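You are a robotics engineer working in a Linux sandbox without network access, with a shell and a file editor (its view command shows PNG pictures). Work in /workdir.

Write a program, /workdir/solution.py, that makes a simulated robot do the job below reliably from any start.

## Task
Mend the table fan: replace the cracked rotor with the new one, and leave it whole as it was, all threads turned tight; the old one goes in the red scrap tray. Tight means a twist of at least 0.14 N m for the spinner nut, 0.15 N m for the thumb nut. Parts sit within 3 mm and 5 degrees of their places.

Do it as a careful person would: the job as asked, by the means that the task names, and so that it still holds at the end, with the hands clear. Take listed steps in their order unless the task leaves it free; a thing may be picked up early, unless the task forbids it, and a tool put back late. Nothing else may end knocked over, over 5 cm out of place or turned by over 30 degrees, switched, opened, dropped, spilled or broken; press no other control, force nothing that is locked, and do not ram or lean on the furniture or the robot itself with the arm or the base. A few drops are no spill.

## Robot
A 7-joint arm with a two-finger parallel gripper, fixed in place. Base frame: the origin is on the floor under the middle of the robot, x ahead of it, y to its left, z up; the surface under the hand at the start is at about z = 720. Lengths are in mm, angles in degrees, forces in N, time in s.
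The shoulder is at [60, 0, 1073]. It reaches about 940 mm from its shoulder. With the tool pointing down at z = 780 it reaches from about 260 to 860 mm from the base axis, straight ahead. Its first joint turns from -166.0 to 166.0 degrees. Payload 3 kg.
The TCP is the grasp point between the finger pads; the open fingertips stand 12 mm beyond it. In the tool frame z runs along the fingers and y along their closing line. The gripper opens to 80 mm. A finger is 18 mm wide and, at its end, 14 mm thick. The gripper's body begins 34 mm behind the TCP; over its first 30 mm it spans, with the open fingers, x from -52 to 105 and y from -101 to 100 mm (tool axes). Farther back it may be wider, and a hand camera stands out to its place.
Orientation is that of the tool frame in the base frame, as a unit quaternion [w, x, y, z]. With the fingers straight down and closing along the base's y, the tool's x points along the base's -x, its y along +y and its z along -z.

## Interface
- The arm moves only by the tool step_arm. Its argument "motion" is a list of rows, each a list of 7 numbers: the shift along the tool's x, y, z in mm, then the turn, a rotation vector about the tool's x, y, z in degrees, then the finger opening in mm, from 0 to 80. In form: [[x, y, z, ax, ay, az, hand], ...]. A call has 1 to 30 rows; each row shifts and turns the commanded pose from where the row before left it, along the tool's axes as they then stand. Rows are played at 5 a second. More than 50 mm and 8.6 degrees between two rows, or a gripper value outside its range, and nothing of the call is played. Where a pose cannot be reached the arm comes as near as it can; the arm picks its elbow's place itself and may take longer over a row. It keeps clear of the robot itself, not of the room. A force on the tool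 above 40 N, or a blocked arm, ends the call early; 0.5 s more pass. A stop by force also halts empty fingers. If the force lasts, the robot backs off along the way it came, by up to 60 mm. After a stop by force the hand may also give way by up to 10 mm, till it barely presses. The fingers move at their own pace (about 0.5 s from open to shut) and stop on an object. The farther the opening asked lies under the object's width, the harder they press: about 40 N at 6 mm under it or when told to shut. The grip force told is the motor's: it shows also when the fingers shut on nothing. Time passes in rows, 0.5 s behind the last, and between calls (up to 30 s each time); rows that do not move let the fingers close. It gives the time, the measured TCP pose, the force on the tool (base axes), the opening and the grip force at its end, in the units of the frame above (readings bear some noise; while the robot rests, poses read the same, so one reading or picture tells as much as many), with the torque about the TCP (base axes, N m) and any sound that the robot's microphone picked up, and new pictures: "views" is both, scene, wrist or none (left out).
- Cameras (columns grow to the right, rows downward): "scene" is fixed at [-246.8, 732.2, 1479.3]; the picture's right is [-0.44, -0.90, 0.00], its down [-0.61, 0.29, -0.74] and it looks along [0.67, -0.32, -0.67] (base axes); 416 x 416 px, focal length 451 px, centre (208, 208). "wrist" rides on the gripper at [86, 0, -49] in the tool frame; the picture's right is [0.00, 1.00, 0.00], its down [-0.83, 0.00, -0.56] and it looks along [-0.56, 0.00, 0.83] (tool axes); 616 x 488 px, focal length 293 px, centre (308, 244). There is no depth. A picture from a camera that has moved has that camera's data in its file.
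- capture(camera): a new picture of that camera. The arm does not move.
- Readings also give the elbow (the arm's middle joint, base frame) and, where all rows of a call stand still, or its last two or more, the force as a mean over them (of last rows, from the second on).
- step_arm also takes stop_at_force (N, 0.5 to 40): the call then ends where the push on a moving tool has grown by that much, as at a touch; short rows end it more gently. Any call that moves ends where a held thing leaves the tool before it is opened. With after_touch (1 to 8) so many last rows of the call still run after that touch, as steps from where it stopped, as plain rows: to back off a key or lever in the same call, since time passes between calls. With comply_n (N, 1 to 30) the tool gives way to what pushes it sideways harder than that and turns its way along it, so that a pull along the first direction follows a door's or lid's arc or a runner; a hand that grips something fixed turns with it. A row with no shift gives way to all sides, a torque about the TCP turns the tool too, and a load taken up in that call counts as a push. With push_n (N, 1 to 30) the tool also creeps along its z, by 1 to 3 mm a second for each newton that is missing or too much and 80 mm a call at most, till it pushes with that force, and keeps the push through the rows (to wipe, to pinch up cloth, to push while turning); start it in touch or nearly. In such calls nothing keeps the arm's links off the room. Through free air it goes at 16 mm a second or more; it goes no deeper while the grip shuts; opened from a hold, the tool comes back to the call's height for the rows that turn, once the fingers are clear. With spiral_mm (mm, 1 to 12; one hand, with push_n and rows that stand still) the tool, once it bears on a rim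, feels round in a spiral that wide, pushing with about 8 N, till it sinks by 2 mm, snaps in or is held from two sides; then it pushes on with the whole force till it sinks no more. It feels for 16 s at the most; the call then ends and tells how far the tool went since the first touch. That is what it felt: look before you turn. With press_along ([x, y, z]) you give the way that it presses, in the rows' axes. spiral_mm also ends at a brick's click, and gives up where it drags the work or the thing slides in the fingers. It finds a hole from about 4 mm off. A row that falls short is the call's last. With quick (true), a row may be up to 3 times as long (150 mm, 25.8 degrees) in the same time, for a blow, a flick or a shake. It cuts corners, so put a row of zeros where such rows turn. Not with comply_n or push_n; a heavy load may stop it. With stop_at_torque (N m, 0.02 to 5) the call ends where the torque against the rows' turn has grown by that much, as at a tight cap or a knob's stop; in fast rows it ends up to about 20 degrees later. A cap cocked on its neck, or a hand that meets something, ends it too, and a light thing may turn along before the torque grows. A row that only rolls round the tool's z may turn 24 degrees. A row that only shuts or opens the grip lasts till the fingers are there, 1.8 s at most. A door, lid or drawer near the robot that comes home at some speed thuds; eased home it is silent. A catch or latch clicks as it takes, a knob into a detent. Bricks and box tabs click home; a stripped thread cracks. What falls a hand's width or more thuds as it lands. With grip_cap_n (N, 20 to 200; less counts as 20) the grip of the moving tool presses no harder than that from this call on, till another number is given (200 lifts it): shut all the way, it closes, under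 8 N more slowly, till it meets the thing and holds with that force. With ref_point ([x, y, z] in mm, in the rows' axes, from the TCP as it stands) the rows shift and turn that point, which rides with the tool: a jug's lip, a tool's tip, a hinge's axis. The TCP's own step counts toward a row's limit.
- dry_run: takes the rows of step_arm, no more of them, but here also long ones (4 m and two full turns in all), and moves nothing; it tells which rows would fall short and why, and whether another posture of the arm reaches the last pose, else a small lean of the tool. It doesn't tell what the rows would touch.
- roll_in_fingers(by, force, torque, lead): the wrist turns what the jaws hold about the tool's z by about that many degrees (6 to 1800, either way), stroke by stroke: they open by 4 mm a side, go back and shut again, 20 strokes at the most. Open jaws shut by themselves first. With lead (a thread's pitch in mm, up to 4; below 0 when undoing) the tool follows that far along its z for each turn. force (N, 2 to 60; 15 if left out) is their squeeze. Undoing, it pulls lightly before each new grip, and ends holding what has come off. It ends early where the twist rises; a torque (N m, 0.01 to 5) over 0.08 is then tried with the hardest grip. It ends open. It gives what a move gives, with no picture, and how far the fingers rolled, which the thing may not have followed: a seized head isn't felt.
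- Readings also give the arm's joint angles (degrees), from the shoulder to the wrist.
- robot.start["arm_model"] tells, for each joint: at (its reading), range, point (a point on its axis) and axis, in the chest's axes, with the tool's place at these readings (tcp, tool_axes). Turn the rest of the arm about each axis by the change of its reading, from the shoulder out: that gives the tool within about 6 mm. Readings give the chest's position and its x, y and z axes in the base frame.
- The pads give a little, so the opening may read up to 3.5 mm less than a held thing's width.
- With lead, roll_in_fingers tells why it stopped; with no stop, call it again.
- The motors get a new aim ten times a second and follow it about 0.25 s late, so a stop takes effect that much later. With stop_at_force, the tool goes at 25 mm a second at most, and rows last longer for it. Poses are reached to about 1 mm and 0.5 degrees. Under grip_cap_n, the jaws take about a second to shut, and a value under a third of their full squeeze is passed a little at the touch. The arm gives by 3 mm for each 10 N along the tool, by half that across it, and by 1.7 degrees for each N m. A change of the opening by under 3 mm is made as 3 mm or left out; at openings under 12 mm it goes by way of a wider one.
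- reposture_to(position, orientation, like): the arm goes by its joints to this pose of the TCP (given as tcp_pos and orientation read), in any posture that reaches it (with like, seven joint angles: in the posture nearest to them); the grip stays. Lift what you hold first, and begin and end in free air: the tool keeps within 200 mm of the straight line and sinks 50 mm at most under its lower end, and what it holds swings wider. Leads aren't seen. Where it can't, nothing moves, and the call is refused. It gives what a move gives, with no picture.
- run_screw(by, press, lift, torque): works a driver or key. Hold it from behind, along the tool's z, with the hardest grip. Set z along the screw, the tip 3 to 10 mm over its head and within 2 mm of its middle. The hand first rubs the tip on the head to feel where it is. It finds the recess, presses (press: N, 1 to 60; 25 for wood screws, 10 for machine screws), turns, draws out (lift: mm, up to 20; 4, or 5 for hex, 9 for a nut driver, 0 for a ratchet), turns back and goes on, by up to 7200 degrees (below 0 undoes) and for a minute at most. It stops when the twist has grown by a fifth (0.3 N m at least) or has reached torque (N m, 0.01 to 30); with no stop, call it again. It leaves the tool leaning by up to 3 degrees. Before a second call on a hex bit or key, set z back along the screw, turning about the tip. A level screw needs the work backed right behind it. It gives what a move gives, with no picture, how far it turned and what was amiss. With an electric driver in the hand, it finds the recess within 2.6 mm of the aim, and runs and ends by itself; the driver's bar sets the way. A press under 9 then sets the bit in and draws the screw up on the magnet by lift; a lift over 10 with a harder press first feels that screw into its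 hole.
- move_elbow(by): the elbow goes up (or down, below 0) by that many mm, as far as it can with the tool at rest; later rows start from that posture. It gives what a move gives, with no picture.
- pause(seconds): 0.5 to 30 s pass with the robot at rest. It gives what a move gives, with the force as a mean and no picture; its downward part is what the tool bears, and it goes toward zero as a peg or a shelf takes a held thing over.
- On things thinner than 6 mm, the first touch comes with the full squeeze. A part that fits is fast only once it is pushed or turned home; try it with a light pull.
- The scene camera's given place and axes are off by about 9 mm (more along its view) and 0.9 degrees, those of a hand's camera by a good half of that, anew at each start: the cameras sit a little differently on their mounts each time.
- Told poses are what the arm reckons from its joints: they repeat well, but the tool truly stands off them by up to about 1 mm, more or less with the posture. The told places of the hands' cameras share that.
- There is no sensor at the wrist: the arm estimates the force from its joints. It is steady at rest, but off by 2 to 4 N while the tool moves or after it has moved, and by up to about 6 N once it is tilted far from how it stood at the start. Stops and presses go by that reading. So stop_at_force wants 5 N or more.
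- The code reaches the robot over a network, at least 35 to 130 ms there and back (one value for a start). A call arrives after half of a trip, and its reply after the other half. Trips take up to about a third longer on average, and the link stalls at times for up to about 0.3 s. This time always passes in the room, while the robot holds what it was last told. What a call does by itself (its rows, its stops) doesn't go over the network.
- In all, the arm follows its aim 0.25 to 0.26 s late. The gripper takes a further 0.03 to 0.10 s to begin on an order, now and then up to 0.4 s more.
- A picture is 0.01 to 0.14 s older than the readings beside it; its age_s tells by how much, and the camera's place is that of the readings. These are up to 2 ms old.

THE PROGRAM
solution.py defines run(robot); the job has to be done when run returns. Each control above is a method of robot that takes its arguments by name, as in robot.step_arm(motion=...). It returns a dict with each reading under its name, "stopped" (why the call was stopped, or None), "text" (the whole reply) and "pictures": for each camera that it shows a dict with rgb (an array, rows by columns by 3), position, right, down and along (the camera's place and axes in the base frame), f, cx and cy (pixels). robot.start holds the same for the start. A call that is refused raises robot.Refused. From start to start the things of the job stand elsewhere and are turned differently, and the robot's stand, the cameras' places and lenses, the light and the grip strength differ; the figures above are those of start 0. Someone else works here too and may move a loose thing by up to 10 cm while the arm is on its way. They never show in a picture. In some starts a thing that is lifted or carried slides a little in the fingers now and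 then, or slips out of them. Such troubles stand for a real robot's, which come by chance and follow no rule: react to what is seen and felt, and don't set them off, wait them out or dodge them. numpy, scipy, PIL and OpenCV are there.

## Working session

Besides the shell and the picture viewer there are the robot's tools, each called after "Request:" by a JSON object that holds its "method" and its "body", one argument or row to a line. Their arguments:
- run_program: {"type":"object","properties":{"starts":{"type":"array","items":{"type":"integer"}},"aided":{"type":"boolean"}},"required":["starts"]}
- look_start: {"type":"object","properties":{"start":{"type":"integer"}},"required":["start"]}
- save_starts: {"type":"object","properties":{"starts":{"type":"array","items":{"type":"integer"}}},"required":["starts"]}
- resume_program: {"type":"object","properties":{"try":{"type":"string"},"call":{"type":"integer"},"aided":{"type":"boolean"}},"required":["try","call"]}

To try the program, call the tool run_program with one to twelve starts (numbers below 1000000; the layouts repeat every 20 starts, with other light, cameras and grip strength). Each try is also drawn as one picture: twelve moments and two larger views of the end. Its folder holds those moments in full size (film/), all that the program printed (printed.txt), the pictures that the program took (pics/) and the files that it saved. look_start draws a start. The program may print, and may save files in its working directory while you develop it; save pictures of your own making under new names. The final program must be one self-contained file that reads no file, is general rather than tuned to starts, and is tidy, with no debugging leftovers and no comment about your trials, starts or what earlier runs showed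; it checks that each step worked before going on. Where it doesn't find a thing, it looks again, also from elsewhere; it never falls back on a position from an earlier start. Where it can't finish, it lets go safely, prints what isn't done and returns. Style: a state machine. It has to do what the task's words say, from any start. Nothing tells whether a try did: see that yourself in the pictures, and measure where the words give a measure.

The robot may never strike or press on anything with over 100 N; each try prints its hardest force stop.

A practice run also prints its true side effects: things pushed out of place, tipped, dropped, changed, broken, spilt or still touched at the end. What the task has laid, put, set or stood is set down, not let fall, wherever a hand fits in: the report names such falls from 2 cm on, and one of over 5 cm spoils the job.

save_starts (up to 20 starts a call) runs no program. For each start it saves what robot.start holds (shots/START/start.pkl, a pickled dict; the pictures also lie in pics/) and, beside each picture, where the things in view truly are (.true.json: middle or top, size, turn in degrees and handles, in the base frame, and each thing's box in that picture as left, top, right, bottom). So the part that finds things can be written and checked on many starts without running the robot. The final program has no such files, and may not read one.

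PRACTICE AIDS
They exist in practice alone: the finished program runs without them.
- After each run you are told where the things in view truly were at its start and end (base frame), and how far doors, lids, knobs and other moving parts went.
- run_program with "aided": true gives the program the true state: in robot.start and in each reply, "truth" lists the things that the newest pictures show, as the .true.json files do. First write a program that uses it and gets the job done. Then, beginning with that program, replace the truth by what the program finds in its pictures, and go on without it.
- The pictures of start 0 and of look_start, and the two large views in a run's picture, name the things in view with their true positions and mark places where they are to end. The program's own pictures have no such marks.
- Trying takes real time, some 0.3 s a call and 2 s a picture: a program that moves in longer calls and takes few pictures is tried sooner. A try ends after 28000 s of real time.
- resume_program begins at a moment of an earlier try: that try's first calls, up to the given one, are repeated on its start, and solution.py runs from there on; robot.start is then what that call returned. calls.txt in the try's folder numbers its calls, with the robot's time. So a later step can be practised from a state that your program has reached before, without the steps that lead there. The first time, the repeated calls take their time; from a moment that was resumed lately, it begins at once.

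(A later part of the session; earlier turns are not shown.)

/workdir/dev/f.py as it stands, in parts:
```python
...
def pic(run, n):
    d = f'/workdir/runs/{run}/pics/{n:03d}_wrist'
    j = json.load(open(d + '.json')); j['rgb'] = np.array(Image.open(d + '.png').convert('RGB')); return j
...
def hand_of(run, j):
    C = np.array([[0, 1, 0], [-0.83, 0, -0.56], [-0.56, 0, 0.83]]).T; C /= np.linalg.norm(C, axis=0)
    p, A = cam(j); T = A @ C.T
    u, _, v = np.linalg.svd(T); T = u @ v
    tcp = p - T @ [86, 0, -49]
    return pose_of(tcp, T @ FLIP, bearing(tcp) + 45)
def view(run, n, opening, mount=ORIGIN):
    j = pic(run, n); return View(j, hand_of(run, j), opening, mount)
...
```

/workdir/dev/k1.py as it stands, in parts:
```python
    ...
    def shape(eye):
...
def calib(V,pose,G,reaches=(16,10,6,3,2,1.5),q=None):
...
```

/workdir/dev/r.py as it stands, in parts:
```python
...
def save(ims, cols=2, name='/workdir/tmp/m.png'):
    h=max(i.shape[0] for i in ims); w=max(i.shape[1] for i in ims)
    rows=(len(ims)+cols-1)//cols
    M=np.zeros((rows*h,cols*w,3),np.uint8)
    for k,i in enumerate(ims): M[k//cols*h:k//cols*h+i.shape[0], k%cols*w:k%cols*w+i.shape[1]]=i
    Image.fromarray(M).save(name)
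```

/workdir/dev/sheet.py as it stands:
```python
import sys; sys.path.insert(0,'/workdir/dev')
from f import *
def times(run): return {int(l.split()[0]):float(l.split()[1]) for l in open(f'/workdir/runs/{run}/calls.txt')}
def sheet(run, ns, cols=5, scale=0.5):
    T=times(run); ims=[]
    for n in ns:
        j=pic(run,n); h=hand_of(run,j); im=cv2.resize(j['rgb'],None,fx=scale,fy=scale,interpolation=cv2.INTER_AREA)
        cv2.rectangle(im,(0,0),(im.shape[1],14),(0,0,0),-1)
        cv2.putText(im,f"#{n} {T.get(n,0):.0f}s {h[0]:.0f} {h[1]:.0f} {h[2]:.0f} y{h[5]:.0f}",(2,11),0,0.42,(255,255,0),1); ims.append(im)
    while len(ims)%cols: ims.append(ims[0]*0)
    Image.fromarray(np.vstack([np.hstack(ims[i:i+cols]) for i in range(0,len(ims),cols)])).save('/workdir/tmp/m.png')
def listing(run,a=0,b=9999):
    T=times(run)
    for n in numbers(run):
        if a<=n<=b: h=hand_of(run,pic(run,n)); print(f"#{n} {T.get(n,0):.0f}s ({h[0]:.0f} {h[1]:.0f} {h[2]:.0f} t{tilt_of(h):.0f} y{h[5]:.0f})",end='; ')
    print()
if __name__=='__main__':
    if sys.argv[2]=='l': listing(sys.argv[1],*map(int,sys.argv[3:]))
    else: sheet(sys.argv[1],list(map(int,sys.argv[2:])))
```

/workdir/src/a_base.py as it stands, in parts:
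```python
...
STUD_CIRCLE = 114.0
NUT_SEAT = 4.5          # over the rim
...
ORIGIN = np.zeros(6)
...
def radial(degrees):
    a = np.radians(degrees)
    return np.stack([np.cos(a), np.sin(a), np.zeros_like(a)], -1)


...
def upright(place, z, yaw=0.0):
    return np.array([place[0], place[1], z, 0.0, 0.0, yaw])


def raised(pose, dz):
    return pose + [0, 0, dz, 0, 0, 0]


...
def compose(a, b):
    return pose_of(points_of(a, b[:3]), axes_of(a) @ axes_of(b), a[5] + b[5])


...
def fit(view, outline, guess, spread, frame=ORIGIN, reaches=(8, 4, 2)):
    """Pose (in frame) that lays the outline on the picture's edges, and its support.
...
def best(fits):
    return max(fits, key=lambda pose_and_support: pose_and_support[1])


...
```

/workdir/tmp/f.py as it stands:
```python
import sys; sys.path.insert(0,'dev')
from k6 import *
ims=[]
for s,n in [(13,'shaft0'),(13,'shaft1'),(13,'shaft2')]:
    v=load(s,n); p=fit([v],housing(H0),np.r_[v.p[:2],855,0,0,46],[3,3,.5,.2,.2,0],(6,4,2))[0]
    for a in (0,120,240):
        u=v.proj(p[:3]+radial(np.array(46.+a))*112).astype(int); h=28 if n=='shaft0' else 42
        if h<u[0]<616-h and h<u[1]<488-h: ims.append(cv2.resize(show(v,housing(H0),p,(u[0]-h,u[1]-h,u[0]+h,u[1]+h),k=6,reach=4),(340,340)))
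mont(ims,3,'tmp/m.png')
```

View /workdir/tmp/m.png

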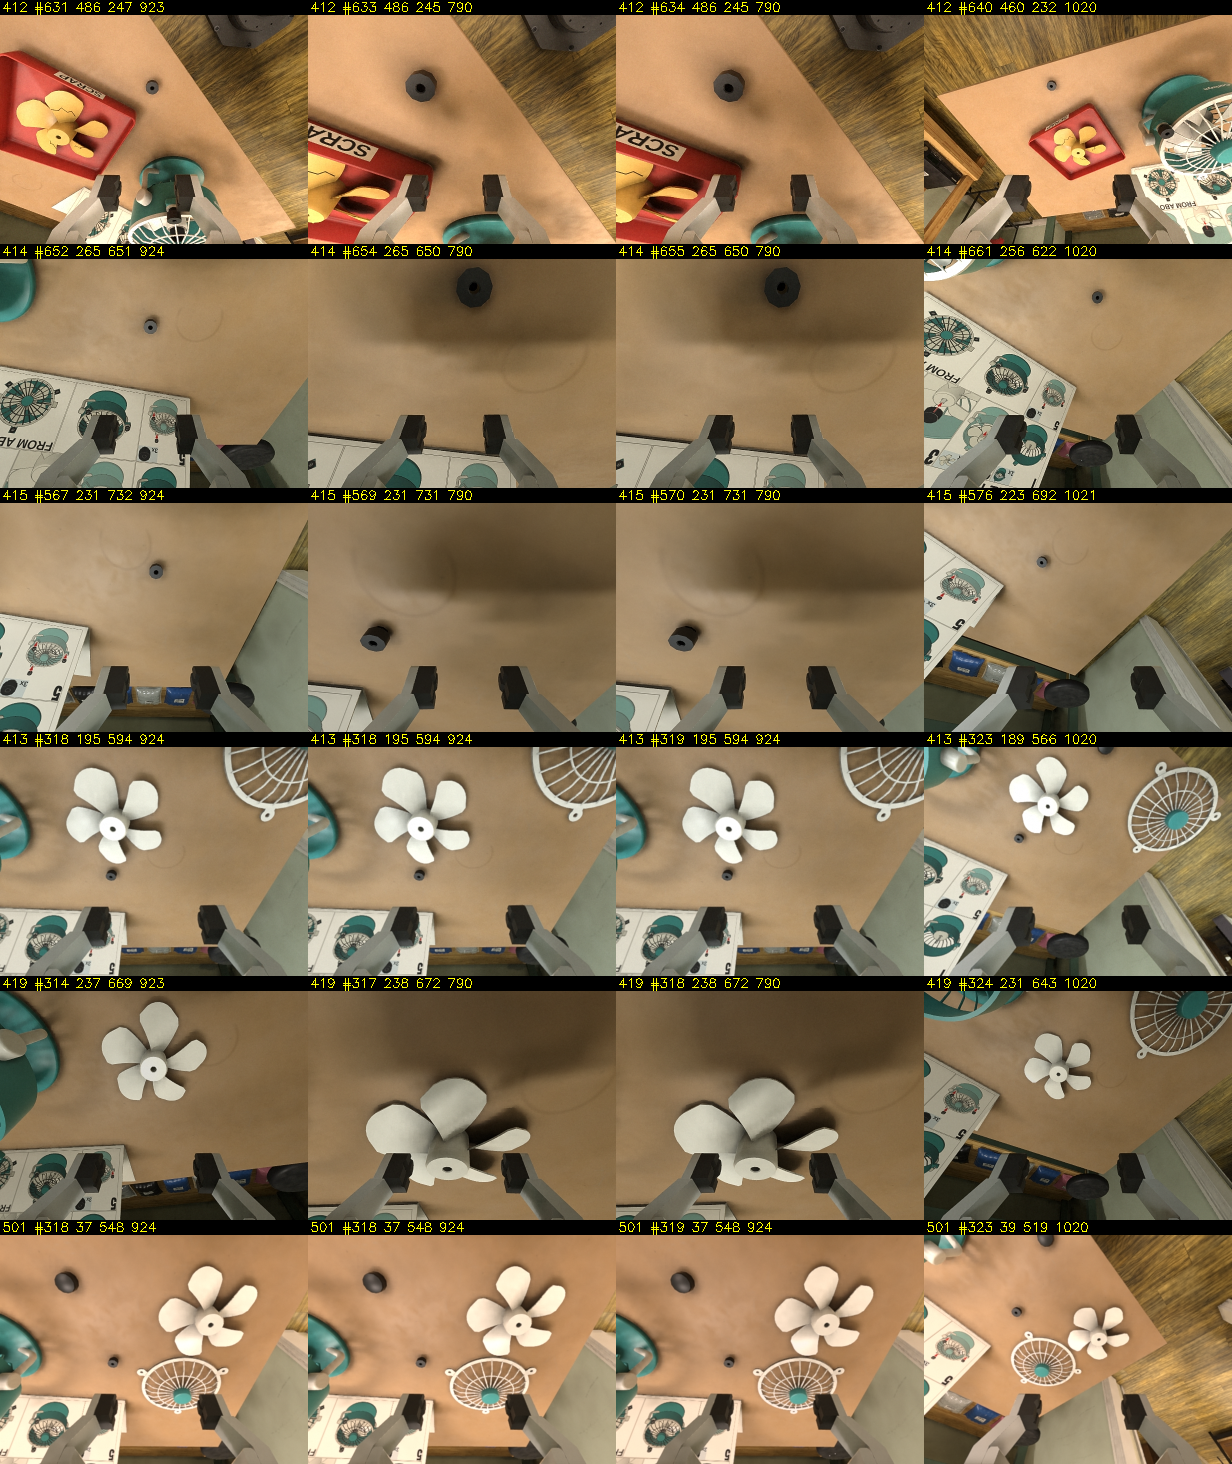

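Request:
{"method": "run_program", "body": {
  "starts": [504,505,506,507,508,509,510,511,512,513,514,515]
}}

```text
start 504: the program ran to its end; ended at 1415 s after 705 calls; force stops 0; side effects: none; picture: runs/031_start504/film.png
truly, at the start (base frame, mm): new rotor middle [268.0, 703.0, 739.0], turned -10.0 degrees; front grille middle [457.0, 485.0, 875.0], turned -45.0 degrees; spinner nut middle [449.0, 477.0, 856.0], turned -45.0 degrees; thumb nut middle [530.0, 558.0, 867.0], turned -45.0 degrees; thumb nut middle [339.0, 507.0, 867.0], turned -45.0 degrees; thumb nut middle [479.0, 367.0, 867.0], turned -45.0 degrees; cracked rotor middle [453.0, 479.0, 827.0], turned -45.0 degrees; fan scrap top [714.0, 284.0, 724.0], turned -31.0 degrees
truly, at the end (base frame, mm): new rotor middle [443.0, 481.0, 827.0], turned 42.0 degrees; front grille middle [451.0, 485.0, 875.0], turned -39.0 degrees; spinner nut middle [444.0, 476.0, 856.0], turned -82.0 degrees; thumb nut middle [516.0, 564.0, 867.0], turned -90.0 degrees; thumb nut middle [331.0, 495.0, 867.0], turned -98.0 degrees; thumb nut middle [483.0, 369.0, 867.0], turned -134.0 degrees; cracked rotor middle [715.0, 279.0, 743.0], turned -114.0 degrees; fan scrap top [714.0, 284.0, 724.0], turned -31.0 degrees; teal table fan middle [451.0, 485.0, 794.0], turned -40.0 degrees; leaflet middle [600.0, 753.0, 853.0], turned -39.0 degrees; red scrap tray middle [714.0, 284.0, 737.0], turned -31.0 degrees
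Setback: the spinner nut does not come off.
A spinner nut is in its seat, turned tight with 0.43 N m.
A thumb nut is in its seat, turned tight with 0.41 N m.
A thumb nut is in its seat, turned tight with 0.30 N m.
A thumb nut is in its seat, turned tight with 0.54 N m.
The fan has its new rotor and is closed tight; the cracked rotor lies in the tray.

start 505: the program ran to its end; ended at 1391 s after 673 calls; force stops 0; side effects: none; picture: runs/031_start505/film.png
truly, at the start (base frame, mm): new rotor middle [227.0, 594.0, 739.0], turned 32.0 degrees; front grille middle [422.0, 450.0, 875.0], turned -45.0 degrees; spinner nut middle [414.0, 442.0, 856.0], turned -45.0 degrees; thumb nut middle [494.0, 523.0, 867.0], turned -45.0 degrees; thumb nut middle [304.0, 471.0, 867.0], turned -45.0 degrees; thumb nut middle [443.0, 332.0, 867.0], turned -45.0 degrees; cracked rotor middle [418.0, 443.0, 827.0], turned -45.0 degrees; fan scrap top [705.0, 272.0, 724.0], turned -22.0 degrees; teal table fan middle [422.0, 450.0, 794.0], turned -45.0 degrees
truly, at the end (base frame, mm): new rotor middle [407.0, 441.0, 827.0], turned 129.0 degrees; front grille middle [419.0, 451.0, 875.0], turned -46.0 degrees; spinner nut middle [411.0, 443.0, 856.0], turned 164.0 degrees; thumb nut middle [493.0, 522.0, 867.0], turned -139.0 degrees; thumb nut middle [301.0, 474.0, 867.0], turned -67.0 degrees; thumb nut middle [438.0, 332.0, 867.0], turned -82.0 degrees; cracked rotor middle [710.0, 268.0, 743.0], turned -120.0 degrees; fan scrap top [705.0, 272.0, 724.0], turned -22.0 degrees; teal table fan middle [420.0, 451.0, 794.0], turned -46.0 degrees; leaflet middle [588.0, 698.0, 853.0], turned -41.0 degrees
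A spinner nut is in its seat, turned tight with 0.29 N m.
A thumb nut is in its seat, turned tight with 0.44 N m.
A thumb nut is in its seat, turned tight with 0.26 N m.
A thumb nut is in its seat, turned tight with 0.42 N m.
The fan has its new rotor and is closed tight; the cracked rotor lies in the tray.

start 506: the program ran to its end; ended at 1397 s after 659 calls; force stops 0; side effects: none; picture: runs/031_start506/film.png
truly, at the start (base frame, mm): new rotor middle [377.0, 619.0, 739.0], turned 19.0 degrees; front grille middle [493.0, 379.0, 875.0], turned -45.0 degrees; spinner nut middle [484.0, 371.0, 856.0], turned -45.0 degrees; thumb nut middle [565.0, 452.0, 867.0], turned -45.0 degrees; thumb nut middle [374.0, 401.0, 867.0], turned -45.0 degrees; thumb nut middle [514.0, 261.0, 867.0], turned -45.0 degrees; cracked rotor middle [489.0, 373.0, 827.0], turned -45.0 degrees; fan scrap top [727.0, 155.0, 724.0], turned -75.0 degrees
truly, at the end (base frame, mm): new rotor middle [480.0, 372.0, 827.0], turned 59.0 degrees; front grille middle [490.0, 376.0, 875.0], turned -45.0 degrees; spinner nut middle [483.0, 368.0, 856.0], turned 143.0 degrees; thumb nut middle [564.0, 448.0, 867.0], turned -123.0 degrees; thumb nut middle [373.0, 398.0, 867.0], turned -101.0 degrees; thumb nut middle [512.0, 257.0, 867.0], turned 159.0 degrees; cracked rotor middle [731.0, 151.0, 743.0], turned -118.0 degrees; fan scrap top [727.0, 155.0, 724.0], turned -75.0 degrees; teal table fan middle [491.0, 376.0, 794.0], turned -45.0 degrees; leaflet middle [709.0, 621.0, 853.0], turned -46.0 degrees; red scrap tray middle [727.0, 155.0, 737.0], turned -75.0 degrees
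A spinner nut is in its seat, turned tight with 0.34 N m.
A thumb nut is in its seat, turned tight with 0.30 N m.
A thumb nut is in its seat, turned tight with 0.26 N m.
A thumb nut is in its seat, turned tight with 0.35 N m.
The fan has its new rotor and is closed tight; the cracked rotor lies in the tray.

start 507: the program ran to its end; ended at 1189 s after 554 calls; force stops 0; side effects: none; picture: runs/031_start507/film.png
truly, at the start (base frame, mm): new rotor middle [56.0, 686.0, 739.0], turned -171.0 degrees; front grille middle [316.0, 415.0, 875.0], turned -45.0 degrees; spinner nut middle [308.0, 407.0, 856.0], turned -45.0 degrees; thumb nut middle [388.0, 487.0, 867.0], turned -45.0 degrees; thumb nut middle [197.0, 436.0, 867.0], turned -45.0 degrees; thumb nut middle [337.0, 296.0, 867.0], turned -45.0 degrees; cracked rotor middle [312.0, 408.0, 827.0], turned -45.0 degrees; fan scrap top [494.0, 199.0, 724.0], turned -28.0 degrees; teal table fan middle [316.0, 415.0, 794.0], turned -45.0 degrees
truly, at the end (base frame, mm): new rotor middle [303.0, 402.0, 827.0], turned -114.0 degrees; front grille middle [309.0, 414.0, 875.0], turned -46.0 degrees; spinner nut middle [301.0, 405.0, 856.0], turned 175.0 degrees; thumb nut middle [385.0, 603.0, 731.0], turned -41.0 degrees; thumb nut middle [328.0, 294.0, 867.0], turned -84.0 degrees; cracked rotor middle [497.0, 195.0, 743.0], turned -123.0 degrees; fan scrap top [494.0, 199.0, 724.0], turned -28.0 degrees; leaflet middle [554.0, 614.0, 853.0], turned -45.0 degrees; teal table fan middle [309.0, 413.0, 794.0], turned -46.0 degrees; red scrap tray middle [494.0, 199.0, 737.0], turned -28.0 degrees
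A spinner nut is in its seat, turned tight with 0.27 N m.
A thumb nut is in its seat, turned tight with 0.30 N m.
A thumb nut is in its seat, turned tight with 0.43 N m.
Setback: the thumb nut is not seen on its thread.
Setback: the hand has no room at the thumb nut.
Setback: the hand has no room at the thumb nut.
Setback: the hand has no room at the thumb nut.
Setback: the hand has no room at the thumb nut.
Setback: the hand has no room at the thumb nut.
Setback: the hand has no room at the thumb nut.
Stopped, because the hand has no room at the thumb nut. Not done:
- the thumb nut is still to go to the fan

start 508: the program ran to its end; ended at 1487 s after 735 calls; force stops 0; side effects: none; picture: runs/031_start508/film.png
truly, at the start (base frame, mm): new rotor middle [245.0, 678.0, 739.0], turned -51.0 degrees; front grille middle [457.0, 485.0, 875.0], turned -45.0 degrees; spinner nut middle [449.0, 477.0, 856.0], turned -45.0 degrees; thumb nut middle [530.0, 558.0, 867.0], turned -45.0 degrees; thumb nut middle [339.0, 507.0, 867.0], turned -45.0 degrees; thumb nut middle [479.0, 367.0, 867.0], turned -45.0 degrees; cracked rotor middle [453.0, 479.0, 827.0], turned -45.0 degrees; fan scrap top [621.0, 274.0, 724.0], turned -52.0 degrees
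truly, at the end (base frame, mm): new rotor middle [448.0, 481.0, 827.0], turned 1.0 degrees; front grille middle [454.0, 486.0, 875.0], turned -47.0 degrees; spinner nut middle [446.0, 477.0, 856.0], turned 173.0 degrees; thumb nut middle [529.0, 555.0, 867.0], turned -119.0 degrees; thumb nut middle [337.0, 510.0, 867.0], turned -131.0 degrees; thumb nut middle [471.0, 366.0, 867.0], turned -92.0 degrees; cracked rotor middle [625.0, 270.0, 743.0], turned -115.0 degrees; fan scrap top [621.0, 274.0, 724.0], turned -52.0 degrees; teal table fan middle [455.0, 485.0, 794.0], turned -47.0 degrees; leaflet middle [635.0, 669.0, 853.0], turned -46.0 degrees; red scrap tray middle [621.0, 274.0, 737.0], turned -52.0 degrees
Setback: the part has slipped out of the fingers.
A spinner nut is in its seat, turned tight with 0.25 N m.
A thumb nut is in its seat, turned tight with 0.38 N m.
A thumb nut is in its seat, turned tight with 0.31 N m.
A thumb nut is in its seat, turned tight with 0.31 N m.
The fan has its new rotor and is closed tight; the cracked rotor lies in the tray.

start 509: the program ran to its end; ended at 1496 s after 734 calls; force stops 0; side effects: none; picture: runs/031_start509/film.png
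truly, at the start (base frame, mm): new rotor middle [129.0, 598.0, 739.0], turned 58.0 degrees; front grille middle [422.0, 379.0, 875.0], turned -45.0 degrees; spinner nut middle [414.0, 371.0, 856.0], turned -45.0 degrees; thumb nut middle [494.0, 452.0, 867.0], turned -45.0 degrees; thumb nut middle [304.0, 401.0, 867.0], turned -45.0 degrees; thumb nut middle [443.0, 261.0, 867.0], turned -45.0 degrees; cracked rotor middle [418.0, 373.0, 827.0], turned -45.0 degrees; fan scrap top [747.0, 235.0, 724.0], turned -27.0 degrees; teal table fan middle [422.0, 380.0, 794.0], turned -45.0 degrees
truly, at the end (base frame, mm): new rotor middle [410.0, 371.0, 827.0], turned 98.0 degrees; front grille middle [422.0, 378.0, 875.0], turned -47.0 degrees; spinner nut middle [414.0, 370.0, 856.0], turned 150.0 degrees; thumb nut middle [497.0, 448.0, 867.0], turned -99.0 degrees; thumb nut middle [305.0, 403.0, 867.0], turned 54.0 degrees; thumb nut middle [440.0, 259.0, 867.0], turned 140.0 degrees; cracked rotor middle [749.0, 233.0, 743.0], turned -125.0 degrees; fan scrap top [747.0, 235.0, 724.0], turned -27.0 degrees; teal table fan middle [423.0, 378.0, 794.0], turned -47.0 degrees; leaflet middle [528.0, 657.0, 853.0], turned -44.0 degrees
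Setback: the part has slipped out of the fingers.
Setback: the new rotor is not seen where it was.
A spinner nut is in its seat, turned tight with 0.25 N m.
A thumb nut is in its seat, turned tight with 0.36 N m.
A thumb nut is in its seat, turned tight with 0.40 N m.
A thumb nut is in its seat, turned tight with 0.42 N m.
The fan has its new rotor and is closed tight; the cracked rotor lies in the tray.

start 510: the program ran to its end; ended at 1343 s after 633 calls; force stops 0; side effects: none; picture: runs/031_start510/film.png
truly, at the start (base frame, mm): new rotor middle [142.0, 575.0, 739.0], turned 137.0 degrees; front grille middle [386.0, 415.0, 875.0], turned -45.0 degrees; spinner nut middle [378.0, 407.0, 856.0], turned -45.0 degrees; thumb nut middle [459.0, 487.0, 867.0], turned -45.0 degrees; thumb nut middle [268.0, 436.0, 867.0], turned -45.0 degrees; thumb nut middle [408.0, 296.0, 867.0], turned -45.0 degrees; cracked rotor middle [383.0, 408.0, 827.0], turned -45.0 degrees; fan scrap top [658.0, 204.0, 724.0], turned -47.0 degrees; teal table fan middle [387.0, 415.0, 794.0], turned -45.0 degrees; red scrap tray middle [658.0, 204.0, 737.0], turned -47.0 degrees
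truly, at the end (base frame, mm): new rotor middle [375.0, 402.0, 827.0], turned -176.0 degrees; front grille middle [384.0, 414.0, 875.0], turned -45.0 degrees; spinner nut middle [376.0, 405.0, 856.0], turned 176.0 degrees; thumb nut middle [457.0, 486.0, 867.0], turned 174.0 degrees; thumb nut middle [266.0, 435.0, 867.0], turned -107.0 degrees; thumb nut middle [406.0, 295.0, 867.0], turned -172.0 degrees; cracked rotor middle [660.0, 200.0, 743.0], turned -124.0 degrees; fan scrap top [658.0, 204.0, 724.0], turned -47.0 degrees; teal table fan middle [385.0, 414.0, 794.0], turned -45.0 degrees; leaflet middle [558.0, 714.0, 853.0], turned -46.0 degrees
Setback: the part has slipped out of the fingers.
A spinner nut is in its seat, turned tight with 0.38 N m.
A thumb nut is in its seat, turned tight with 0.27 N m.
A thumb nut is in its seat, turned tight with 0.33 N m.
A thumb nut is in its seat, turned tight with 0.34 N m.
The fan has its new rotor and is closed tight; the cracked rotor lies in the tray.

start 511: the program ran to its end; ended at 1410 s after 698 calls; force stops 0; side effects: none; picture: runs/031_start511/film.png
truly, at the start (base frame, mm): new rotor middle [121.0, 519.0, 739.0], turned 172.0 degrees; front grille middle [351.0, 379.0, 875.0], turned -45.0 degrees; spinner nut middle [343.0, 371.0, 856.0], turned -45.0 degrees; thumb nut middle [424.0, 452.0, 867.0], turned -45.0 degrees; thumb nut middle [233.0, 401.0, 867.0], turned -45.0 degrees; thumb nut middle [372.0, 261.0, 867.0], turned -45.0 degrees; cracked rotor middle [347.0, 373.0, 827.0], turned -45.0 degrees; fan scrap top [620.0, 232.0, 724.0], turned -53.0 degrees; teal table fan middle [351.0, 380.0, 794.0], turned -45.0 degrees
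truly, at the end (base frame, mm): new rotor middle [342.0, 370.0, 827.0], turned -137.0 degrees; front grille middle [349.0, 382.0, 875.0], turned -47.0 degrees; spinner nut middle [340.0, 374.0, 856.0], turned 172.0 degrees; thumb nut middle [424.0, 451.0, 867.0], turned -99.0 degrees; thumb nut middle [231.0, 408.0, 867.0], turned -115.0 degrees; thumb nut middle [365.0, 263.0, 867.0], turned -132.0 degrees; cracked rotor middle [622.0, 228.0, 743.0], turned -122.0 degrees; fan scrap top [620.0, 232.0, 724.0], turned -53.0 degrees; teal table fan middle [349.0, 382.0, 794.0], turned -47.0 degrees; leaflet middle [494.0, 636.0, 853.0], turned -38.0 degrees; red scrap tray middle [620.0, 232.0, 737.0], turned -53.0 degrees
Setback: the part has slipped out of the fingers.
A spinner nut is in its seat, turned tight with 0.25 N m.
A thumb nut is in its seat, turned tight with 0.37 N m.
A thumb nut is in its seat, turned tight with 0.43 N m.
A thumb nut is in its seat, turned tight with 0.45 N m.
The fan has its new rotor and is closed tight; the cracked rotor lies in the tray.

start 512: the program ran to its end; ended at 1307 s after 622 calls; force stops 1, the hardest at 40 N; side effects: none; picture: runs/031_start512/film.png
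truly, at the start (base frame, mm): new rotor middle [212.0, 678.0, 739.0], turned -39.0 degrees; front grille middle [422.0, 521.0, 875.0], turned -45.0 degrees; spinner nut middle [414.0, 513.0, 856.0], turned -45.0 degrees; thumb nut middle [494.0, 593.0, 867.0], turned -45.0 degrees; thumb nut middle [304.0, 542.0, 867.0], turned -45.0 degrees; thumb nut middle [443.0, 403.0, 867.0], turned -45.0 degrees; cracked rotor middle [418.0, 514.0, 827.0], turned -45.0 degrees; fan scrap top [654.0, 349.0, 724.0], turned -27.0 degrees; teal table fan middle [422.0, 521.0, 794.0], turned -45.0 degrees
truly, at the end (base frame, mm): new rotor middle [410.0, 516.0, 827.0], turned 15.0 degrees; front grille middle [417.0, 520.0, 875.0], turned -46.0 degrees; spinner nut middle [408.0, 512.0, 856.0], turned 163.0 degrees; thumb nut middle [490.0, 591.0, 867.0], turned -155.0 degrees; thumb nut middle [299.0, 543.0, 867.0], turned -146.0 degrees; thumb nut middle [436.0, 401.0, 867.0], turned -134.0 degrees; cracked rotor middle [656.0, 345.0, 743.0], turned -115.0 degrees; fan scrap top [654.0, 349.0, 724.0], turned -27.0 degrees; teal table fan middle [417.0, 520.0, 794.0], turned -46.0 degrees; leaflet middle [582.0, 790.0, 853.0], turned -45.0 degrees; red scrap tray middle [654.0, 349.0, 737.0], turned -27.0 degrees
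A spinner nut is in its seat, turned tight with 0.30 N m.
A thumb nut is in its seat, turned tight with 0.27 N m.
A thumb nut is in its seat, turned tight with 0.41 N m.
A thumb nut is in its seat, turned tight with 0.44 N m.
The fan has its new rotor and is closed tight; the cracked rotor lies in the tray.

start 513: the program ran to its end; ended at 1424 s after 663 calls; force stops 0; side effects: none; picture: runs/031_start513/film.png
truly, at the start (base frame, mm): new rotor middle [200.0, 596.0, 739.0], turned -51.0 degrees; front grille middle [422.0, 379.0, 875.0], turned -45.0 degrees; spinner nut middle [414.0, 371.0, 856.0], turned -45.0 degrees; thumb nut middle [494.0, 452.0, 867.0], turned -45.0 degrees; thumb nut middle [304.0, 401.0, 867.0], turned -45.0 degrees; thumb nut middle [443.0, 261.0, 867.0], turned -45.0 degrees; cracked rotor middle [418.0, 373.0, 827.0], turned -45.0 degrees; fan scrap top [576.0, 157.0, 724.0], turned -45.0 degrees
truly, at the end (base frame, mm): new rotor middle [417.0, 374.0, 827.0], turned -5.0 degrees; front grille middle [422.0, 379.0, 875.0], turned -44.0 degrees; spinner nut middle [414.0, 371.0, 856.0], turned -163.0 degrees; thumb nut middle [494.0, 452.0, 867.0], turned -82.0 degrees; thumb nut middle [303.0, 399.0, 867.0], turned -69.0 degrees; thumb nut middle [445.0, 261.0, 867.0], turned -82.0 degrees; cracked rotor middle [578.0, 152.0, 743.0], turned -119.0 degrees; fan scrap top [576.0, 157.0, 724.0], turned -45.0 degrees; teal table fan middle [422.0, 379.0, 794.0], turned -44.0 degrees; red scrap tray middle [576.0, 157.0, 737.0], turned -45.0 degrees; leaflet middle [660.0, 633.0, 853.0], turned -50.0 degrees
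Setback: the spinner nut is not seen where it was.
A spinner nut is in its seat, turned tight with 0.29 N m.
A thumb nut is in its seat, turned tight with 0.48 N m.
A thumb nut is in its seat, turned tight with 0.29 N m.
A thumb nut is in its seat, turned tight with 0.35 N m.
The fan has its new rotor and is closed tight; the cracked rotor lies in the tray.

start 514: the program ran to its end; ended at 1315 s after 616 calls; force stops 0; side effects: none; picture: runs/031_start514/film.png
truly, at the start (base frame, mm): new rotor middle [106.0, 613.0, 739.0], turned 74.0 degrees; front grille middle [386.0, 415.0, 875.0], turned -45.0 degrees; spinner nut middle [378.0, 407.0, 856.0], turned -45.0 degrees; thumb nut middle [459.0, 487.0, 867.0], turned -45.0 degrees; thumb nut middle [268.0, 436.0, 867.0], turned -45.0 degrees; thumb nut middle [408.0, 296.0, 867.0], turned -45.0 degrees; cracked rotor middle [383.0, 408.0, 827.0], turned -45.0 degrees; fan scrap top [582.0, 165.0, 724.0], turned -34.0 degrees; teal table fan middle [387.0, 415.0, 794.0], turned -45.0 degrees
truly, at the end (base frame, mm): new rotor middle [374.0, 406.0, 827.0], turned 126.0 degrees; front grille middle [386.0, 414.0, 875.0], turned -46.0 degrees; spinner nut middle [378.0, 406.0, 856.0], turned 173.0 degrees; thumb nut middle [460.0, 486.0, 867.0], turned -3.0 degrees; thumb nut middle [268.0, 438.0, 867.0], turned -128.0 degrees; thumb nut middle [405.0, 296.0, 867.0], turned -88.0 degrees; cracked rotor middle [584.0, 161.0, 743.0], turned -125.0 degrees; fan scrap top [582.0, 165.0, 724.0], turned -34.0 degrees; teal table fan middle [386.0, 415.0, 794.0], turned -46.0 degrees; leaflet middle [519.0, 715.0, 853.0], turned -59.0 degrees; red scrap tray middle [582.0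, 165.0, 737.0], turned -34.0 degrees
A spinner nut is in its seat, turned tight with 0.32 N m.
A thumb nut is in its seat, turned tight with 0.47 N m.
A thumb nut is in its seat, turned tight with 0.45 N m.
Setback: the part has slipped out of the fingers.
A thumb nut is in its seat, turned tight with 0.46 N m.
The fan has its new rotor and is closed tight; the cracked rotor lies in the tray.

start 515: the program ran to its end; ended at 1264 s after 582 calls; force stops 0; side effects: none; picture: runs/031_start515/film.png
truly, at the start (base frame, mm): new rotor middle [266.0, 572.0, 739.0], turned -134.0 degrees; front grille middle [422.0, 379.0, 875.0], turned -45.0 degrees; spinner nut middle [414.0, 371.0, 856.0], turned -45.0 degrees; thumb nut middle [494.0, 452.0, 867.0], turned -45.0 degrees; thumb nut middle [304.0, 401.0, 867.0], turned -45.0 degrees; thumb nut middle [443.0, 261.0, 867.0], turned -45.0 degrees; cracked rotor middle [418.0, 373.0, 827.0], turned -45.0 degrees; fan scrap top [621.0, 142.0, 724.0], turned -15.0 degrees; teal table fan middle [422.0, 380.0, 794.0], turned -45.0 degrees
truly, at the end (base frame, mm): new rotor middle [413.0, 366.0, 827.0], turned -79.0 degrees; front grille middle [416.0, 375.0, 875.0], turned -48.0 degrees; spinner nut middle [408.0, 367.0, 856.0], turned 173.0 degrees; thumb nut middle [492.0, 444.0, 867.0], turned -99.0 degrees; thumb nut middle [300.0, 401.0, 867.0], turned -122.0 degrees; thumb nut middle [433.0, 255.0, 867.0], turned -98.0 degrees; cracked rotor middle [622.0, 139.0, 743.0], turned -123.0 degrees; fan scrap top [621.0, 142.0, 724.0], turned -15.0 degrees; teal table fan middle [417.0, 375.0, 794.0], turned -48.0 degrees; leaflet middle [619.0, 599.0, 853.0], turned -56.0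 degrees; red scrap tray middle [621.0, 142.0, 737.0], turned -15.0 degrees
A spinner nut is in its seat, turned tight with 0.43 N m.
A thumb nut is in its seat, turned tight with 0.28 N m.
A thumb nut is in its seat, turned tight with 0.67 N m.
A thumb nut is in its seat, turned tight with 0.36 N m.
The fan has its new rotor and is closed tight; the cracked rotor lies in the tray.
```

```bash
cd /workdir; python3 dev/sheet.py 031_start507 l 480 700; tail -50 runs/031_start507/calls.txt | tr '\n' ';' | sed 's/ s step_arm//g'
```

```text
#481 1079s (190 436 881 t0 y166); #485 1085s (555 -19 925 t0 y105); #488 1088s (555 -20 790 t0 y105); #490 1091s (554 -20 736 t0 y105); #492 1095s (554 -20 736 t0 y105); #494 1097s (554 -20 794 t0 y105); #498 1103s (330 298 929 t0 y153); #500 1105s (330 298 889 t0 y153); #502 1107s (330 297 889 t0 y154); #504 1111s (330 297 881 t0 y153); #506 1113s (329 297 879 t0 y153); #509 1119s (330 297 883 t0 y153); #512 1122s (329 298 881 t0 y153); #515 1126s (329 297 882 t0 y153); #517 1128s (330 297 881 t0 y153); #519 1130s (329 298 880 t0 y153); #522 1135s (330 297 881 t0 y153); #529 1144s (328 296 883 t0 y105); #535 1154s (328 296 882 t0 y105); #541 1170s (328 296 883 t0 y104); #547 1177s (328 295 881 t0 y105); #553 1186s (328 295 881 t0 y104); #559 0s (327 295 882 t0 y104); #566 0s (327 295 882 t0 y104); #574 0s (328 294 882 t0 y104); #577 0s (209 650 924 t0 y32); #579 0s (210 650 790 t0 y32); #581 0s (209 649 737 t0 y32); #583 0s (209 649 737 t0 y32); #585 0s (209 649 795 t0 y32); #589 0s (382 484 929 t1 y92); #591 0s (383 484 890 t0 y92); #593 0s (383 484 883 t0 y92); #595 0s (382 483 882 t0 y92); #597 0s (382 484 924 t0 y92); #600 0s (383 483 924 t0 y44); #603 0s (366 460 1020 t0 y56); #605 0s (294 618 1020 t1 y69); #608 0s (445 536 1020 t0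 y54); 
505 1112.1;506 1112.8;507 1114.3;508 1115.3;509 1118.9;510 1120.1;511 1121.1;512 1122.2;513 1123.0;514 1124.5;515 1125.5;516 1126.6;517 1127.7;518 1128.7;519 1129.7;520 1130.4;521 1131.5;522 1134.7;523 1136.2;524 1137.4;525 1138.2;526 1141.0;527 1141.8;528 1142.8;529 1143.6;530 1144.7;531 1145.4;532 1146.5;533 1148.1;534 1152.7;535 1153.5;536 1155.9;537 1156.7;538 1158.7;539 1159.5;540 1169.2;541 1170.0;542 1171.4;543 1172.1;544 1173.1;545 1174.9;546 1175.7;547 1177.1;548 1178.1;549 1178.8;550 1182.0;551 1183.6;552 1185.0;553 1185.7;554 1189.2;
```

View /workdir/runs/031_start507/film.png

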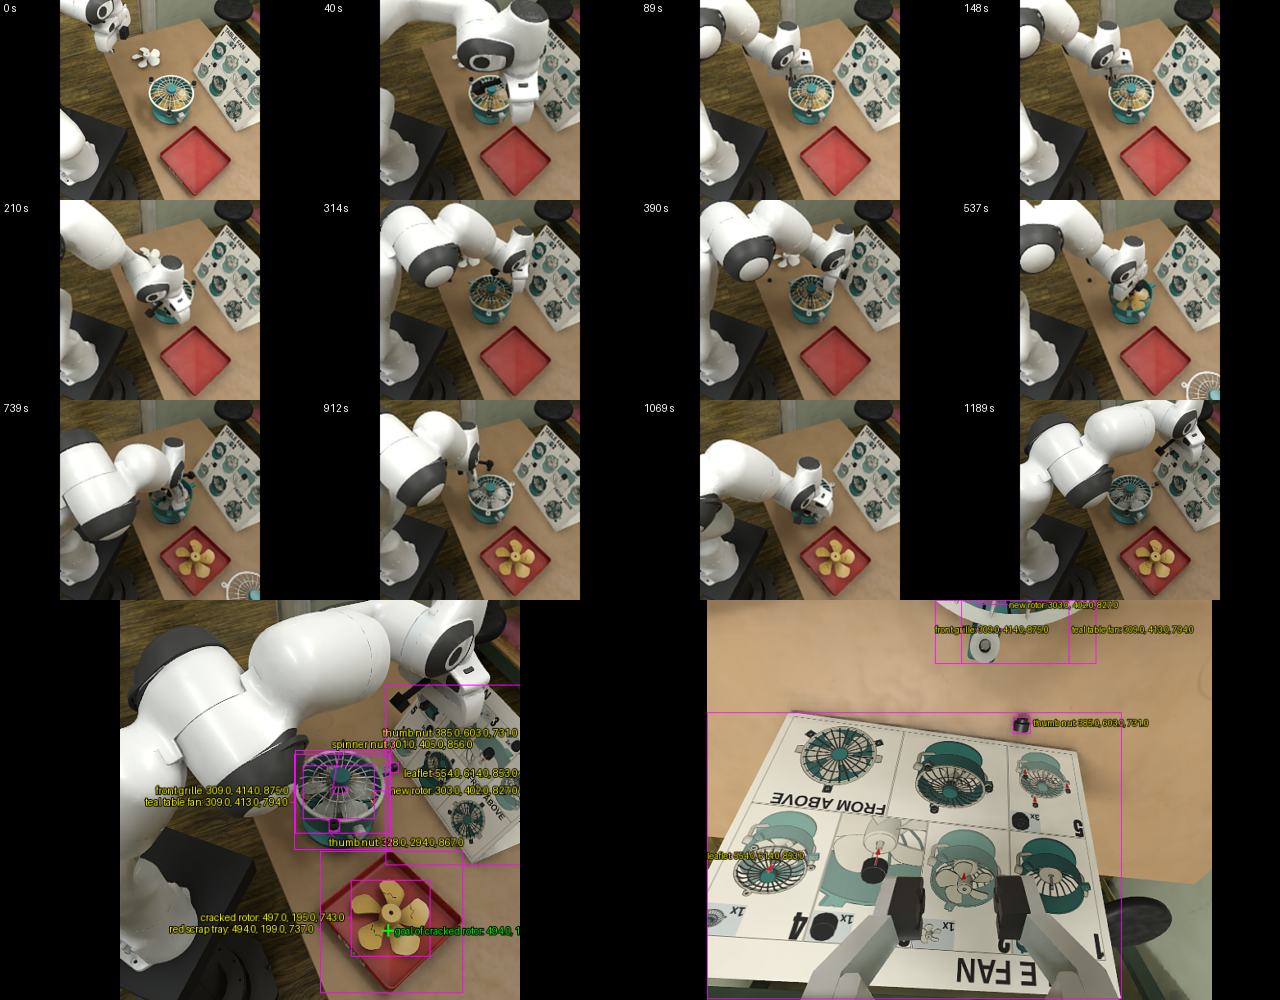

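```bash
cd /workdir; python3 - <<'EOF'
import sys; sys.path.insert(0,'dev')
from sheet import *
run='031_start507'; ims=[]
for n in [583,585,589,591,593,595,500,502,504,506]:
    j=pic(run,n); h=hand_of(run,j); im=cv2.resize(j['rgb'][150:400,208:408],None,fx=1.55,fy=1.55,interpolation=cv2.INTER_CUBIC)
    cv2.rectangle(im,(0,0),(im.shape[1],14),(0,0,0),-1)
    cv2.putText(im,f"#{n} {h[0]:.1f} {h[1]:.1f} {h[2]:.1f}",(2,11),0,0.42,(255,255,0),1); ims.append(im)
Image.fromarray(np.vstack([np.hstack(ims[i:i+5]) for i in (0,5)])).save('tmp/m.png')
EOF
```

```text
(no output)
```

View /workdir/tmp/m.png

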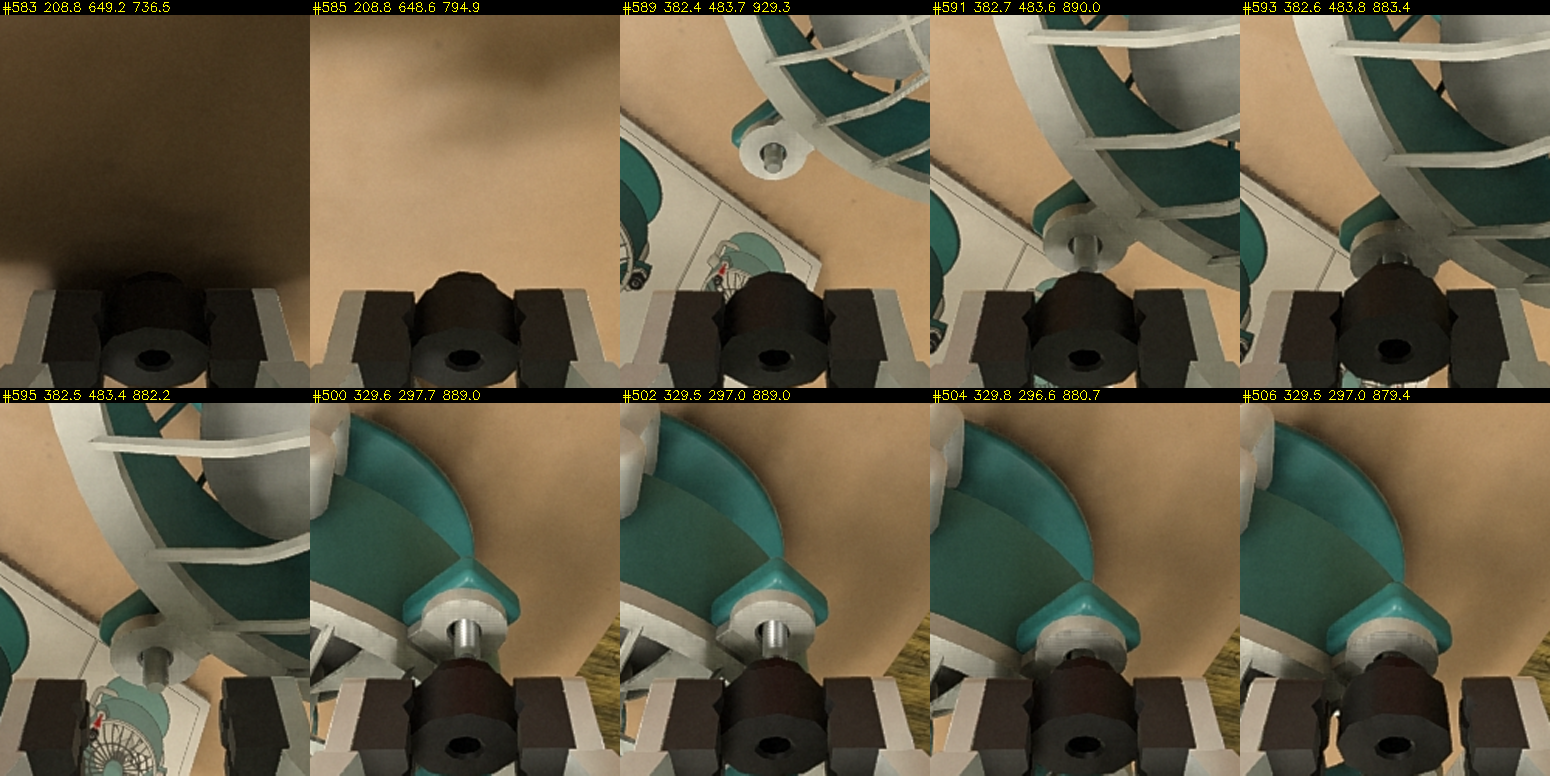

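```bash
cd /workdir; python3 - <<'EOF'
import sys; sys.path.insert(0,'dev')
from sheet import *
run='031_start507'
mount,fan,err=calib(run); print(mount,fan,err)
ims=[]
for n in [585,589,591,593,500,502,504]:
    v=view(run,n,20.5,mount)
    g=np.array([0,0,-16,0,0,0.])
    for sp in [(0.4,0.2,4,0,0,0),(4,0.2,4,0,0,0),(4,0.2,4,0,15,0)]:
        p,s=best(fit(v,nut_outline,raised(g,-d),sp,v.hand,(16,8,4,2)) for d in (0,3))
        print(n,p[:5],round(s,2),end=' | ')
    print(v.hand[:3])
    if n in (591,593,502,504):
        ims.append(cv2.resize(v.image.clip(0,255)[280:400,248:368]**0.7*(255**0.3)*1.3,None,fx=3.2,fy=3.2,interpolation=cv2.INTER_CUBIC).clip(0,255).astype(np.uint8))
F=np.array([309,413,855,0,0,-46+90.])
for n in (589,591,595,597,500):
    v=view(run,n,20.5,mount)
    f,s=fit(v,grille_outline,F,(3,3,0.7,.25,.25,2))
    k=0 if n>550 else 240
    seat=compose(f,upright(STUD_CIRCLE*radial(k),NUT_SEAT,k)); seat[5]=v.hand[5]
    p,s2=fit(v,stud_outline,ORIGIN,(1.5,1.5,0,0,0,0),seat,(5,3,2))
    print(n,'fan',f,round(s,2),'seat',seat[:3],'stud',compose(seat,p)[:2],round(s2,2),'hand',v.hand[:3])
Image.fromarray(np.hstack(ims)).save('tmp/m.png')
EOF
```

```text
[ 0.71  1.4  -0.15 -0.1  -0.12  0.52] [307.05 406.26 855.13  -0.07   0.03  45.01] 0.19137854818251535
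585 [  0.2    0.02 -15.3    0.     0.  ] 0.98 | 585 [  1.06   0.03 -15.81   0.     0.  ] 0.98 | 585 [  1.05   0.03 -15.81   0.     0.01] 0.98 | [208.84 648.65 794.94]
589 [  0.23   0.06 -15.34   0.     0.  ] 1.0 | 589 [  1.05   0.06 -15.84   0.     0.  ] 1.0 | 589 [  0.93   0.05 -15.78   0.     0.33] 1.0 | [382.41 483.68 929.35]
591 [  0.19   0.06 -15.32   0.     0.  ] 1.0 | 591 [  1.07   0.06 -15.85   0.     0.  ] 1.0 | 591 [  0.93   0.06 -15.79   0.     0.44] 1.0 | [382.69 483.57 890.01]
593 [ -0.24  -0.01 -17.19   0.     0.  ] 0.61 | 593 [ -3.13   0.06 -14.85   0.     0.  ] 0.91 | 593 [ -1.91   0.05 -15.46   0.    -3.05] 0.95 | [382.59 483.75 883.39]
500 [ -0.26   0.06 -15.16   0.     0.  ] 0.98 | 500 [ -0.89   0.06 -14.77   0.     0.  ] 0.98 | 500 [ -0.89   0.06 -14.77   0.    -0.02] 0.98 | [329.57 297.66 888.98]
502 [ -0.23   0.05 -15.19   0.     0.  ] 1.0 | 502 [ -0.84   0.05 -14.81   0.     0.  ] 1.0 | 502 [ -0.84   0.05 -14.81   0.    -0.01] 1.0 | [329.5  296.98 889.03]
504 [ -0.18   0.02 -15.38   0.     0.  ] 0.9 | 504 [ -0.64   0.   -15.12   0.     0.  ] 0.9 | 504 [ -0.82   0.01 -15.02   0.     0.33] 0.9 | [329.81 296.58 880.74]
589 fan [309.38 412.75 854.98  -0.01   0.02  44.34] 0.12 seat [390.92 492.42 859.45] stud [390.92 492.42] 0.0 hand [382.41 483.68 929.35]
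591 fan [309.36 413.3  854.96  -0.02  -0.    44.2 ] 0.08 seat [391.09 492.78 859.44] stud [390.55 492.52] 0.15 hand [382.69 483.57 890.01]
595 fan [310.06 413.61 855.19   0.03  -0.05  43.95] 0.1 seat [392.13 492.73 859.8 ] stud [391.33 494.94] 0.15 hand [382.49 483.38 882.17]
597 fan [309.58 413.5  854.99  -0.01   0.    43.82] 0.13 seat [391.83 492.43 859.47] stud [390.91 494.47] 0.41 hand [382.48 484.07 924.05]
500 fan [308.31 413.09 855.02  -0.04  -0.01  44.4 ] 0.35 seat [336.65 302.67 859.6 ] stud [336.78 303.5 ] 0.22 hand [329.57 297.66 888.98]
```

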